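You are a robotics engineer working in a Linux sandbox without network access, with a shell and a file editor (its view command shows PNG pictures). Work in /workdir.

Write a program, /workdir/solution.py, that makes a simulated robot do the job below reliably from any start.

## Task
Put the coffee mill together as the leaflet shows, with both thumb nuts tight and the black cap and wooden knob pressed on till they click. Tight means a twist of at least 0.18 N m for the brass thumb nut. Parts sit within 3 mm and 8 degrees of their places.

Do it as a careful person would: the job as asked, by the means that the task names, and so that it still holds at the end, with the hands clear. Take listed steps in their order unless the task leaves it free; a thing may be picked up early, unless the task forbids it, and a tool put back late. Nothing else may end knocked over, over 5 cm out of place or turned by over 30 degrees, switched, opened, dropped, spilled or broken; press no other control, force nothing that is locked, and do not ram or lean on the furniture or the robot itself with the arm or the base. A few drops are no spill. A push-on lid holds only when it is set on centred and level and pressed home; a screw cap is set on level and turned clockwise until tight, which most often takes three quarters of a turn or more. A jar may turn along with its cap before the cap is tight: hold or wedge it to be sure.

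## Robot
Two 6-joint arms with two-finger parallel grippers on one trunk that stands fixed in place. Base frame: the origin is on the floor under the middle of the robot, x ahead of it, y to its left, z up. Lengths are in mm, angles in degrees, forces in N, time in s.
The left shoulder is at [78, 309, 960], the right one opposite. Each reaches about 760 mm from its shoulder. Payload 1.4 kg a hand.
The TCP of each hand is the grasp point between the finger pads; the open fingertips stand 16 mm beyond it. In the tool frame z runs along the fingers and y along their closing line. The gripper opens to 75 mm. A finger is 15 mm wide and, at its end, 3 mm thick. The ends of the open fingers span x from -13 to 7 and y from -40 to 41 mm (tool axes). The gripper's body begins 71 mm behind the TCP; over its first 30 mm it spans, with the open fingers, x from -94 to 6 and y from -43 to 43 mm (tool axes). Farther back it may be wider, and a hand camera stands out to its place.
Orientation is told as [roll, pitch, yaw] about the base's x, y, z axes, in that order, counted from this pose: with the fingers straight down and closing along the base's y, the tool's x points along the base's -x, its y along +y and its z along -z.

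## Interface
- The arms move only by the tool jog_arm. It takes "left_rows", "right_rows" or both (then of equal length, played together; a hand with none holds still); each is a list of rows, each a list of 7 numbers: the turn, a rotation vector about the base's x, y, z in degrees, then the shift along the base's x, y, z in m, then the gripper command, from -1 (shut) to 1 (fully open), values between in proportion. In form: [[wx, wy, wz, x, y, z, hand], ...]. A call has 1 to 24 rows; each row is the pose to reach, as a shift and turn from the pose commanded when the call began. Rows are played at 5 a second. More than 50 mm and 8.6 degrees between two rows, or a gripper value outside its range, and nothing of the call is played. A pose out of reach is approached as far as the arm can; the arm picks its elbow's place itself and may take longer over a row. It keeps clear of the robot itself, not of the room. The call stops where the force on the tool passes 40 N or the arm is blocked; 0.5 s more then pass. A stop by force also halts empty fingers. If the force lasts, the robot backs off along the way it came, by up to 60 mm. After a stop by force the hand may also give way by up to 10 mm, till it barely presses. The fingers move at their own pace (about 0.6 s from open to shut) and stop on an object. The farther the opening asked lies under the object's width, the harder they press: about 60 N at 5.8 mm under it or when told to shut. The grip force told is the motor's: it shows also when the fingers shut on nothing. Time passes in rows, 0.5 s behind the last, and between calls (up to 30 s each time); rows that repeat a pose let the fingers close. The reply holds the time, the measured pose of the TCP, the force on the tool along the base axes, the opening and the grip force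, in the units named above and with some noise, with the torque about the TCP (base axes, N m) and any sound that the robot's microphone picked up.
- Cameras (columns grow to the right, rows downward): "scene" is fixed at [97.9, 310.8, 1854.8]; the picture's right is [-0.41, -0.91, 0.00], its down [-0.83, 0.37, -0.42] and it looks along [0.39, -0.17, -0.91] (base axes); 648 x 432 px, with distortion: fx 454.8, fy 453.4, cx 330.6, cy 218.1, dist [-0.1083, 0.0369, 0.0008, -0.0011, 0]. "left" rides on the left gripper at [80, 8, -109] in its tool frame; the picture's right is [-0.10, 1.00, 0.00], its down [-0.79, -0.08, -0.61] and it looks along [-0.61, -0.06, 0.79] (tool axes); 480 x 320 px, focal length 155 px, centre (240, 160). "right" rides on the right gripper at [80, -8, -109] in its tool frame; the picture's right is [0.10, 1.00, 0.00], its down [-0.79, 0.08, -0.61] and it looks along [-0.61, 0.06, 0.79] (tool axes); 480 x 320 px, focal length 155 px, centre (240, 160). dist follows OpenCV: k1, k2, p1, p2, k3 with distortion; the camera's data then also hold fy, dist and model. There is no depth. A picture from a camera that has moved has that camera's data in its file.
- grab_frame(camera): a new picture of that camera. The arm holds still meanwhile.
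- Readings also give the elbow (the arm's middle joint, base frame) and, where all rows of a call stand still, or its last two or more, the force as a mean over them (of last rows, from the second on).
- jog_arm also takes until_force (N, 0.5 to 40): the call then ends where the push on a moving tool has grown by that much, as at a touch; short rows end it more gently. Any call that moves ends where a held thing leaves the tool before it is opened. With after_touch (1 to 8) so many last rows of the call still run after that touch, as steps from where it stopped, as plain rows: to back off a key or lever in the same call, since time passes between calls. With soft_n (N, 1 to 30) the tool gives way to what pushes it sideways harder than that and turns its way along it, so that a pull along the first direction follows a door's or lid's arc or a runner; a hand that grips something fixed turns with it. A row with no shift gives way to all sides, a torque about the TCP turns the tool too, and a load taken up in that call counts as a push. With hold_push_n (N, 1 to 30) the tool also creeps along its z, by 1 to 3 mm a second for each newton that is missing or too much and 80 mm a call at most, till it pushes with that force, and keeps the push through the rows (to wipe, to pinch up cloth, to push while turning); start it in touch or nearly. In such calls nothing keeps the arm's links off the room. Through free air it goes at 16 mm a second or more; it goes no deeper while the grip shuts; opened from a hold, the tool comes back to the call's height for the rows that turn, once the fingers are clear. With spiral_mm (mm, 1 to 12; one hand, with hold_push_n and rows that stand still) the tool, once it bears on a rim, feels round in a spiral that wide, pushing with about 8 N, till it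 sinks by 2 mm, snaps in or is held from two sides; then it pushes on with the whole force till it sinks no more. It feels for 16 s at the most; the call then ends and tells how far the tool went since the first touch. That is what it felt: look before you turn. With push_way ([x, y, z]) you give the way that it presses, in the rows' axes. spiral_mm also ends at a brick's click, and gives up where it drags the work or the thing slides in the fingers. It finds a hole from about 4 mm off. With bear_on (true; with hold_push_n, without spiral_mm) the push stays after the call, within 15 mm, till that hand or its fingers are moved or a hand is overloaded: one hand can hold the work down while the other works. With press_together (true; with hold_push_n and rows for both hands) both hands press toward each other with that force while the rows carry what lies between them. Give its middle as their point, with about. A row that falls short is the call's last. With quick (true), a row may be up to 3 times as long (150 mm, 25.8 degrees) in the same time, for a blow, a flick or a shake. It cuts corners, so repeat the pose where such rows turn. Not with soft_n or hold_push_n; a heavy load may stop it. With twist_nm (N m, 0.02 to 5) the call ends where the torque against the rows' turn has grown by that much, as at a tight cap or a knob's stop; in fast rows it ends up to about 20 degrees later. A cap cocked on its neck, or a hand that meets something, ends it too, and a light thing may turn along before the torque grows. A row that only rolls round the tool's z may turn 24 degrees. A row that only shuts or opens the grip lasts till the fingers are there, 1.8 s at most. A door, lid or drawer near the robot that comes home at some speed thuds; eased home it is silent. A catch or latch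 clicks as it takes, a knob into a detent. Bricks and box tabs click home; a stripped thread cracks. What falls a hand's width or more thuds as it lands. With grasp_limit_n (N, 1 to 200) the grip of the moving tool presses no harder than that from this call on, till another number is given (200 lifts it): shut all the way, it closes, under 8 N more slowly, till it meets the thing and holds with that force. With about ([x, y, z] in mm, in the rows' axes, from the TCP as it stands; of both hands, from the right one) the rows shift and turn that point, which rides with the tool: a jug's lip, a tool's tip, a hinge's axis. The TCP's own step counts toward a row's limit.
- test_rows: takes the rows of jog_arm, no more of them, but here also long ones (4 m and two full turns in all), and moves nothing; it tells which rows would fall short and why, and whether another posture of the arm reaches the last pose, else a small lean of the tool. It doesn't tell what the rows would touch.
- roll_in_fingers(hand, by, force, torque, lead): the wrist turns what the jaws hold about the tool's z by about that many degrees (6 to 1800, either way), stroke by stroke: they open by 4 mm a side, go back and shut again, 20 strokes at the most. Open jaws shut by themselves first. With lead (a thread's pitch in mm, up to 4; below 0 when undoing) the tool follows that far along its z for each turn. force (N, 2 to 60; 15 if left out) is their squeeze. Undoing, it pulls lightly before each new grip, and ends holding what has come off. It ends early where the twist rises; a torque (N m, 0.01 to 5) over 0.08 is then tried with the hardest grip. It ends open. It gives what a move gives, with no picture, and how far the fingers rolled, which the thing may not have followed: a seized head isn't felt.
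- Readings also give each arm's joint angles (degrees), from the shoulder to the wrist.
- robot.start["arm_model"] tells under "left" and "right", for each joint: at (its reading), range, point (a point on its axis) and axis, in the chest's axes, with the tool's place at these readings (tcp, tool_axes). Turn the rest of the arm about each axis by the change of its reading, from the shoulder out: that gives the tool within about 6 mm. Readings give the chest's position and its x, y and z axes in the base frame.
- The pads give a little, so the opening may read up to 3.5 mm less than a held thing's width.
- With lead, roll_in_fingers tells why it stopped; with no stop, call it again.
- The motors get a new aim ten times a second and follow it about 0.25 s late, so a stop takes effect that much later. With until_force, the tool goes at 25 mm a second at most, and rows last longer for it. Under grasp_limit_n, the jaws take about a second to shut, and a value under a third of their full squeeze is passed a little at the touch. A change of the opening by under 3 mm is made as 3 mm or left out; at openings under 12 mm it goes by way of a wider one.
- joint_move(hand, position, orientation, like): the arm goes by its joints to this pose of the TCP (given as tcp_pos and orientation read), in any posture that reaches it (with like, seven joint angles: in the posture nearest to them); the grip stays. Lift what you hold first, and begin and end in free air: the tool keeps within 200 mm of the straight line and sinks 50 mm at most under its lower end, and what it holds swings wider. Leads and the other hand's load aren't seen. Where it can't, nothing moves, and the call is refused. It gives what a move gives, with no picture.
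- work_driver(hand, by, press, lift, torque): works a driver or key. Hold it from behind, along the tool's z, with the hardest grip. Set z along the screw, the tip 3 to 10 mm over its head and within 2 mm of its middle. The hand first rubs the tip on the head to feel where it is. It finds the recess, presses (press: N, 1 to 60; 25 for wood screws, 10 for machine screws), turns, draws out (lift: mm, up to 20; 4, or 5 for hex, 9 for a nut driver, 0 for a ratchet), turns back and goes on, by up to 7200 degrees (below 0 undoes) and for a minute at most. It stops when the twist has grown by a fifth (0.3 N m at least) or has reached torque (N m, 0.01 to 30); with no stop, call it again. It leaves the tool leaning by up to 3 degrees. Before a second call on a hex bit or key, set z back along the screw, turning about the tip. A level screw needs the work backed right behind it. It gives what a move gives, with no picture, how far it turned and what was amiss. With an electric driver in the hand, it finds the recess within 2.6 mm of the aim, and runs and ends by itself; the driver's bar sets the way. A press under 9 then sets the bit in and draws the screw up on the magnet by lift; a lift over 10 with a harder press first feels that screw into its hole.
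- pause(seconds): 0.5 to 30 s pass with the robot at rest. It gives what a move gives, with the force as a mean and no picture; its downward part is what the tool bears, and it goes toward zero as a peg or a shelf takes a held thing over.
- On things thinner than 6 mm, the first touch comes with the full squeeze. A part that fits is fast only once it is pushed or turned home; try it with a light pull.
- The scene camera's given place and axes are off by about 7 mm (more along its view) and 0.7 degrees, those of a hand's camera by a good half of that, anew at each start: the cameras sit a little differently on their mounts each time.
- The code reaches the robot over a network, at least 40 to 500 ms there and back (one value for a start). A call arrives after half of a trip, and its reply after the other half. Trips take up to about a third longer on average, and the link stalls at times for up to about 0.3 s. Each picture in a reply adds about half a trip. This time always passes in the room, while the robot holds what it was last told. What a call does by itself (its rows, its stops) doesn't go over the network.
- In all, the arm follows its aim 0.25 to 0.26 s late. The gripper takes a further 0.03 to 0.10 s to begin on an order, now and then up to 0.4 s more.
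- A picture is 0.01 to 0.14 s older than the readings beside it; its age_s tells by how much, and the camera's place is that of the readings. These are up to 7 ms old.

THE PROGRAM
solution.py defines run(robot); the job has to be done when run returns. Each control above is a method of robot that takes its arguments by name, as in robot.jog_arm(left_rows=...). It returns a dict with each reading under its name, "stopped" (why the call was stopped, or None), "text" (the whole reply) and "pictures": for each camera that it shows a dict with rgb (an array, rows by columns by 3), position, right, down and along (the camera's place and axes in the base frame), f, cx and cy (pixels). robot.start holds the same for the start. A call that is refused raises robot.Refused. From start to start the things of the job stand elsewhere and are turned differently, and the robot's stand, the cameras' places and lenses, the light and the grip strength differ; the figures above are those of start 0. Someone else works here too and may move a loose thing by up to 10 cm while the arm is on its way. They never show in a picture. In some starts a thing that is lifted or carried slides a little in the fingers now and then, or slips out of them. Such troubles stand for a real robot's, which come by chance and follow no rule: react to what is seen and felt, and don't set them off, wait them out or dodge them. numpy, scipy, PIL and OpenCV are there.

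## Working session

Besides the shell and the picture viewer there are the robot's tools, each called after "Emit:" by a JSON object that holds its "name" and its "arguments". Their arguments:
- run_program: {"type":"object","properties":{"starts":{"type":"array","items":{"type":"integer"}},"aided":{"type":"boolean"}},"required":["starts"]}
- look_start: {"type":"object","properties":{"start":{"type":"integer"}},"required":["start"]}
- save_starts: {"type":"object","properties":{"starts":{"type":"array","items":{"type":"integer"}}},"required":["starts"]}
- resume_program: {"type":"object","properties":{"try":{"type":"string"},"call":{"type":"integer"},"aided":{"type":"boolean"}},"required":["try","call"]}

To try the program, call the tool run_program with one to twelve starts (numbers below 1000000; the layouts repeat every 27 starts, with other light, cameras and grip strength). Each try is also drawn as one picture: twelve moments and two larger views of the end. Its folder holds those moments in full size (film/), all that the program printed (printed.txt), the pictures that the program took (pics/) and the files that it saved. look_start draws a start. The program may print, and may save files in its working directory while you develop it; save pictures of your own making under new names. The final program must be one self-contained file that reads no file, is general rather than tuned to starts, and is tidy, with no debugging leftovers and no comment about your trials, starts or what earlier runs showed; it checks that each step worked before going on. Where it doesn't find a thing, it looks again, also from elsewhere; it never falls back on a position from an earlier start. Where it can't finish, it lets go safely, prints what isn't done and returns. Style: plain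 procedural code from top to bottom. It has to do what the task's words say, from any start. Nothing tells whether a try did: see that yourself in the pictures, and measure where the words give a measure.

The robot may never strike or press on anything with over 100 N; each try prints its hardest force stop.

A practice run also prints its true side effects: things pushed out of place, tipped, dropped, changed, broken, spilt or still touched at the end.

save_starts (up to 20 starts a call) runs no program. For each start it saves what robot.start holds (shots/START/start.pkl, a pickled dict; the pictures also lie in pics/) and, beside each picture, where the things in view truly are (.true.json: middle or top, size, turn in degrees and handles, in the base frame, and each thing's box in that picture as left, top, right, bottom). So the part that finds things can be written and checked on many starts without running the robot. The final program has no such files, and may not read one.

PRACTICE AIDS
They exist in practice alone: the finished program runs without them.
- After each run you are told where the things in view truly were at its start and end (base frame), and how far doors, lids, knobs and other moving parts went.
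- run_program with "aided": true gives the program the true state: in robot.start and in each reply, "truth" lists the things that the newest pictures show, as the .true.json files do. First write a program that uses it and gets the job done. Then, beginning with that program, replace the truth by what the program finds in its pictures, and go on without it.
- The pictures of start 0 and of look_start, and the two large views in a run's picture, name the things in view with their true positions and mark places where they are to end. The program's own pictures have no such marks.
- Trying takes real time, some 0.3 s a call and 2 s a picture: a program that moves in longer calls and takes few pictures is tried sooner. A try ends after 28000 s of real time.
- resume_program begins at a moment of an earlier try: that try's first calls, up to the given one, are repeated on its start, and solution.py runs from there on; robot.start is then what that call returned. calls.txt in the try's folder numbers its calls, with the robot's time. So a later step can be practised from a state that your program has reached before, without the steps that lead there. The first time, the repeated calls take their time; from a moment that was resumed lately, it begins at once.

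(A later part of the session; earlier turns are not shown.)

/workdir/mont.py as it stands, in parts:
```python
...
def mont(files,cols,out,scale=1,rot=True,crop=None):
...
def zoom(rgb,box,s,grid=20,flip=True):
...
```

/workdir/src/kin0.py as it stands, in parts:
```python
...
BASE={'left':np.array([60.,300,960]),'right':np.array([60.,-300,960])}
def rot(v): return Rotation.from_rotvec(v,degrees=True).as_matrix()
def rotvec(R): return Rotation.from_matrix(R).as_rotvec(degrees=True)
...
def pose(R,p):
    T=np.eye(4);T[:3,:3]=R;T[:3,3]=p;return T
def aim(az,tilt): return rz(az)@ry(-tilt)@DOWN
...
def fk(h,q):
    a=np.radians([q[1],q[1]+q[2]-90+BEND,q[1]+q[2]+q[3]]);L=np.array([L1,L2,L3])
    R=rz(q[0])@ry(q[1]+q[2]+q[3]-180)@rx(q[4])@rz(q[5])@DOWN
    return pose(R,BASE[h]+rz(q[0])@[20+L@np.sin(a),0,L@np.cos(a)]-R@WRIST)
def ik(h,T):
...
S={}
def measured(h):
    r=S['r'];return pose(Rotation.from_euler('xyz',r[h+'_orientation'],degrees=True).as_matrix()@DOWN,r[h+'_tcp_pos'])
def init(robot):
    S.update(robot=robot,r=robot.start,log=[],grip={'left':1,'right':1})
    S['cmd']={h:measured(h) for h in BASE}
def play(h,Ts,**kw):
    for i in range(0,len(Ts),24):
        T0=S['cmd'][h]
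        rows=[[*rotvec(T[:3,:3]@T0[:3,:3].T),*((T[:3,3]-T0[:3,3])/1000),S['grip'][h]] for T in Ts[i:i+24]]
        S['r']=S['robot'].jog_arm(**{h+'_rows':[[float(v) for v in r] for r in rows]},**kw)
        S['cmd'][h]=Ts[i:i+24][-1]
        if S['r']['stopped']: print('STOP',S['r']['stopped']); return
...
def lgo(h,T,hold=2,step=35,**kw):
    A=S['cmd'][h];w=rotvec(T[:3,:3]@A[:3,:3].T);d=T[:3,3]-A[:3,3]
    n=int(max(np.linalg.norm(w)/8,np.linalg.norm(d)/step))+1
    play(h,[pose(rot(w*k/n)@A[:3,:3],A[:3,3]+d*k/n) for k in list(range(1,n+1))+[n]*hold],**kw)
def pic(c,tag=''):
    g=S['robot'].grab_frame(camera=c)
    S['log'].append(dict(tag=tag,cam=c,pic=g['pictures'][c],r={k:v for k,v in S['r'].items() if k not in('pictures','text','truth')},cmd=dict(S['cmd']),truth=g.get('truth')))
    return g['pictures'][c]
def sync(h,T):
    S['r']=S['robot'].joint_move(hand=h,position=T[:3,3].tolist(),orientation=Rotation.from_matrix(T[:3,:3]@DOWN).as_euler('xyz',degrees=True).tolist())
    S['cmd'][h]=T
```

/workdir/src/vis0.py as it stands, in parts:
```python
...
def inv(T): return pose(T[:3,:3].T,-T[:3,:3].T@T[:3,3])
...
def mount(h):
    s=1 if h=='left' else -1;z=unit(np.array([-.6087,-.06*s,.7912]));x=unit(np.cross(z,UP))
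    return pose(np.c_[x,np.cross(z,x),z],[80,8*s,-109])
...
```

```bash
cd /workdir && cat > t5.py <<'E'
exec(open('src/kin0.py').read());exec(open('src/vis0.py').read())
from scipy.optimize import least_squares
def diff(T,T0): return np.r_[rotvec(T[:3,:3]@T0[:3,:3].T),T[:3,3]-T0[:3,3]]
V=[v for v in pickle.load(open('v/cams.pkl','rb')) if v['score']>.4]
def grav(q):
    a=np.radians([q[1],q[1]+q[2]-90+BEND,q[1]+q[2]+q[3]]);s=np.sin(a)
    t3=s[2]*(0.6+0.6*np.cos(np.radians(q[4])));t2=t3+5.5*s[1];t1=t2+9*s[0]
    return np.array([0,t1,t2,t3,0.6*np.sin(np.radians(q[4]))*np.cos(a[2]),0])
for h in BASE:
    D=[]
    for v in [v for v in V if v['hand']==h]:
        M=mount(h);M[:3,3]=[81.83,7.87,-108.92] if h=='left' else [79.53,-7.0,-108.82]
        A=v['read']@inv(M);B=v['T']@inv(v['M']);q=ik(h,A);e=ik(h,v['cmd'][h])-q
        if abs(e).max()<3: D.append((q,B,e))
    for name,pr in dict(off=[9]*6+[1e-3]*21,tool=[9]*6+[30]*3+[1e-3]*18,base=[9]*6+[1e-3]*3+[30]*3+[1e-3]*15,toolsag=[9]*6+[30]*3+[1e-3]*3+[1]*6+[1e-3]*9,basesag=[9]*6+[1e-3]*3+[30]*3+[1]*6+[1e-3]*9,all=[9]*6+[30]*6+[1]*12+[1]*3).items():
        def res(x): return np.array([diff(B,pose(np.eye(3),x[9:12])@fk(h,q+x[:6]+x[12:18]*grav(q)+x[18:24]*np.tanh(e*3))@pose(rot(x[24:]),x[6:9])) for q,B,e in D])
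        s=least_squares(lambda x:np.r_[(res(x)/[.2,.2,.2,.5,.5,.5]).ravel(),x/pr],np.zeros(27),loss='soft_l1',x_scale=np.minimum(pr,1))
        print(h,name,res(s.x).std(0),s.x[np.array(pr)>.01])
E
python3 t5.py | sed 's/  */ /g'
```

```text
left off [0.22 0.25 1.91 3.38 5.63 1.59] [-0.13 3.5 -5.37 5.96 1.37 4.57]
left tool [0.26 0.25 1.91 2.33 5.55 1.75] [ 0.2 3.42 -4.46 5.25 1.24 4.28 -3.38 -2.23 -1.86]
left base [0.2 0.27 1.92 1.62 2.39 0.88] [-0.54 0.6 -0.16 3.84 1.54 4.91 15.81 2.69 -0.95]
left toolsag [0.2 0.23 1.91 2.21 5.62 1.35] [ 0.01 5.47 -5.47 4.64 1.32 4.44 -5.41 -0.72 -5.1 -0. -0.13 0.21 0.06 1.13 -0. ]
left basesag [0.16 0.3 1.91 1.57 2.21 0.75] [-0.49 0.26 -0.43 3.59 1.52 4.87 16.81 2.01 -2.09 0. -0.01 0.13 0.38 0.77 -0. ]
left all [0.17 0.28 1.79 1.39 1.12 0.59] [-0.31 -0.88 -0.01 3.93 1.28 4.67 -1.59 -0.79 -0.59 17.33 1.48 -5.45 -0. 0.05 0.11 0.3 0.48 0. -0.27 -0.1 -0.07 -0.1 -0.18 -0.09 -0.14 -0.14 -0.05]
right off [0.26 0.22 0.27 1.25 1.26 1.09] [-0.74 0.03 0.33 -0.02 1.96 -0.41]
right tool [0.26 0.22 0.27 0.99 1.31 0.95] [-0.74 0.56 -0. -0.18 1.95 -0.41 -0.45 0.24 -2.89]
right base [0.25 0.24 0.27 0.68 1.21 0.94] [-0.26 0.57 0.26 -0.44 1.78 -0.8 0.91 -3.95 3.7 ]
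right toolsag [0.19 0.17 0.26 0.94 1.25 0.87] [-0.76 -0.14 -0.34 -0.37 1.94 -0.41 -0.59 0.22 -0.45 0. 0.01 0.16 0.48 1.78 -0. ]
right basesag [0.19 0.18 0.25 0.52 1.07 0.88] [-0.28 -0.46 0.16 -0.38 1.78 -0.8 1.86 -3.67 0.58 -0. 0.03 0.09 0.38 1.77 0. ]
right all [0.16 0.13 0.12 0.35 0.42 0.8 ] [-0.46 -0.77 0.09 -0.3 1.99 -0.74 -0.97 -0.1 -0.18 0.96 -3.65 -1.06 -0. 0.04 0.11 0.33 0.27 -0. -0.23 -0.09 -0.05 -0.04 -0.19 -0.1 0.31 0.11 0.01]
```

```bash
cd /workdir && sed -i 's/if abs(e).max()<3: D/if abs(e).max()<3 and diff(B,A)[2]>-3: D/' t5.py && python3 t5.py | sed 's/  */ /g' | grep left
```

```text
left off [0.23 0.25 0.73 3.39 4.8 1.6 ] [-0.06 3.48 -5.31 5.92 1.35 4.53]
left tool [0.27 0.25 0.73 2.32 4.79 1.81] [ 0.26 3.41 -4.38 5.16 1.23 4.24 -3.57 -2.26 -2.07]
left base [0.21 0.27 0.74 1.6 1.87 0.91] [-0.56 0.66 -0.25 3.86 1.56 4.95 15.59 2.95 -0.89]
left toolsag [0.21 0.23 0.73 2.18 4.91 1.36] [ 0.07 5.55 -5.5 4.55 1.32 4.4 -5.56 -0.82 -5.12 -0. -0.15 0.24 0.04 1.01 -0. ]
left basesag [0.17 0.29 0.73 1.59 1.73 0.77] [-0.51 0.49 -0.53 3.6 1.54 4.91 16.52 2.39 -1.59 0. -0.02 0.13 0.28 0.7 0. ]
left all [0.16 0.28 0.62 1.42 0.73 0.61] [-0.36 -0.82 0.03 3.89 1.26 4.73 -1.23 -0.72 -0. 17.32 2.01 -4.6 -0. 0.05 0.09 0.3 0.64 0. -0.26 -0.1 -0.07 -0.08 -0.14 -0.08 -0.19 -0.13 -0.05]
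```

```bash
cd /workdir && cat > src/ex2.py <<'E'
def run(robot):
    init(robot)
    for h in BASE: sync(h,pose(aim(0,30),measured(h)[:3,3]))
    h='left'
    lgo(h,pose(aim(-20,45),[560,110,900]),4)
    lgo('right',pose(aim(70,85),[440,-30,1020]),4);pic('right','see')
    lgo('right',pose(aim(60,70),[480,20,930]),4);pic('right','see');pic('scene')
    for j in range(6):
        q0=ik(h,measured(h));play(h,[fk(h,q0)]*2);p0=measured(h)[:3,3];e=np.eye(6)[j]
        d=(fk(h,q0+e*.1)-fk(h,q0))[:3,3]*10;st=[.1,.25,.25,.1,.1,.15][j];out=[]
        for k in list(range(1,15))+list(range(13,-10,-1)):
            play(h,[fk(h,q0+e*k*st)]*2);out.append(round(float((measured(h)[:3,3]-p0)@d/(d@d)),2))
            if j in(0,4) and k%2==0: pic(h,'j%d'%j)
        print(j,st,round(np.linalg.norm(d),1),out,ik(h,measured(h))-q0)
    pickle.dump(S['log'],open('log.pkl','wb'))
E
cat src/kin0.py src/ex2.py > solution.py
```

```text
(no output)
```

Emit:
{"name": "run_program", "arguments": {"starts": [0], "aided": true}}

```text
start 0: the program ran to its end; ended at 311 s after 272 calls; force stops 0; side effects: none; picture: runs/007_start0/film.png
truly, at the start (base frame, mm): grounds drawer middle [523.0, -332.0, 761.0], turned -16.0 degrees; ring burr middle [524.0, 345.0, 749.0], turned 86.0 degrees; burr spindle middle [683.0, 69.0, 806.0], turned -53.0 degrees; bean hopper middle [420.0, -49.0, 763.0], turned -48.0 degrees; brass bush middle [432.0, 346.0, 749.0], turned 161.0 degrees; hopper lid middle [545.0, 497.0, 752.0], turned 77.0 degrees; grind dial middle [452.0, 112.0, 749.0], turned 45.0 degrees; mill crank middle [567.0, -209.0, 755.0], turned -157.0 degrees; brass thumb nut middle [659.0, -200.0, 749.0], turned 104.0 degrees; brass thumb nut middle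 [539.0, -133.0, 749.0], turned 80.0 degrees; black spindle cap middle [477.0, 217.0, 750.0], turned -174.0 degrees; wooden crank knob middle [426.0, -208.0, 754.0], turned 67.0 degrees; leaflet middle [679.0, 456.0, 888.0], turned -93.0 degrees
truly, at the end (base frame, mm): grounds drawer middle [523.0, -332.0, 761.0], turned -16.0 degrees; ring burr middle [524.0, 345.0, 749.0], turned 86.0 degrees; burr spindle middle [683.0, 69.0, 806.0], turned -53.0 degrees; bean hopper middle [420.0, -49.0, 763.0], turned -48.0 degrees; brass bush middle [432.0, 346.0, 749.0], turned 161.0 degrees; hopper lid middle [545.0, 497.0, 752.0], turned 77.0 degrees; mill crank middle [567.0, -209.0, 755.0], turned -157.0 degrees; brass thumb nut middle [659.0, -200.0, 749.0], turned 104.0 degrees; brass thumb nut middle [539.0, -133.0, 749.0], turned 80.0 degrees; black spindle cap middle [477.0, 217.0, 750.0], turned -174.0 degrees; wooden crank knob middle [426.0, -208.0, 754.0], turned 67.0 degrees; leaflet middle [679.0, 456.0, 888.0], turned -93.0 degrees
0 0.1 9.2 [0.08, 0.13, 0.2, 0.22, 0.26, 0.32, 0.36, 0.42, 0.65, 0.7, 0.8, 0.87, 0.97, 1.04, 1.04, 1.02, 0.98, 0.94, 0.91, 0.89, 0.79, 0.75, 0.68, 0.65, 0.65, 0.57, 0.45, 0.33, 0.11, 0.05, -0.06, -0.16, -0.23, -0.23, -0.4, -0.53, -0.66] [-0.6  -0.09  0.05 -0.06 -0.17 -0.07]
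1 0.25 8.9 [-0.0, 0.03, 0.04, 0.09, 0.09, 0.49, 0.5, 1.0, 1.01, 1.5, 1.51, 2.02, 2.03, 2.33, 2.31, 2.29, 2.26, 2.25, 2.23, 2.21, 2.19, 2.17, 2.14, 2.13, 2.09, 2.07, 2.0, 1.83, 1.47, 1.35, 1.14, 0.87, 0.6, 0.08, 0.05, -0.37, -0.62] [ 0.1  -0.5  -0.19  0.18 -0.07 -0.07]
2 0.25 8.2 [-0.0, 0.02, 0.01, 0.02, 0.6, 0.79, 1.02, 1.44, 1.63, 2.11, 2.12, 2.8, 2.82, 2.81, 2.81, 2.8, 2.79, 2.78, 2.78, 2.77, 2.42, 2.41, 1.9, 1.9, 1.18, 0.82, 0.53, 0.43, -0.23, -0.25, -0.26, -0.29, -0.59, -0.61, -1.14, -1.15, -2.01] [-0.01  0.03 -1.87 -0.06  0.11  0.01]
3 0.1 4.3 [0.0, -0.01, 0.03, 0.02, 0.04, 0.03, 0.03, 0.24, 0.31, 0.31, 0.31, 0.66, 0.66, 0.65, 0.65, 0.8, 0.84, 0.81, 0.81, 0.81, 0.82, 0.82, 0.82, 0.79, 0.79, 0.78, 0.78, 0.8, 0.54, 0.55, 0.55, 0.53, 0.52, 0.52, 0.53, -0.08, -0.12] [ 0.03  0.08 -0.2   0.12  0.05  0.05]
4 0.1 2.9 [0.14, 0.14, 0.14, 0.14, 0.42, 0.49, 0.53, 0.53, 0.53, 0.72, 0.72, 0.87, 0.87, 1.22, 1.03, 1.11, 0.92, 0.85, 0.78, 0.81, 0.81, 0.81, 0.62, 0.62, 0.62, 0.78, 0.78, 0.74, 0.45, 0.48, 0.34, 0.4, 0.4, 0.18, 0.1, 0.1, -0.05] [-0.08 -0.08  0.17 -0.09  0.09 -0.01]
5 0.15 0.8 [0.0, 0.0, -1.16, -1.16, -0.46, -0.46, -0.46, -1.07, -0.65, -0.65, -0.36, -0.29, -0.12, 0.12, 0.12, 0.41, 0.41, 0.94, 0.94, 0.78, 0.36, 0.39, 0.97, 0.97, 0.97, -0.26, -0.26, -0.26, -0.31, -0.31, -0.14, -0.02, -0.02, -0.38, -0.51, -0.67, -0.67] [ 0.02  0.03 -0.05  0.01  0.15 -0.42]
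```

```bash
cd /workdir && python3 -c "
from mont import *
import pickle
L=pickle.load(open('runs/007_start0/log.pkl','rb'))
mont([zoom(L[0]['pic']['rgb'],(0,0,480,320),1.7,0),zoom(L[1]['pic']['rgb'],(0,0,480,320),1.7,0),zoom(cv2.imread('shots/1/pics/000_scene.png')[:,:,::-1],(100,0,508,272),2,20,False),zoom(cv2.imread('shots/2/pics/000_scene.png')[:,:,::-1],(260,0,532,181),3,20,False)],2,'v/a.png',1,rot=False)
"
```

```text
(no output)
```

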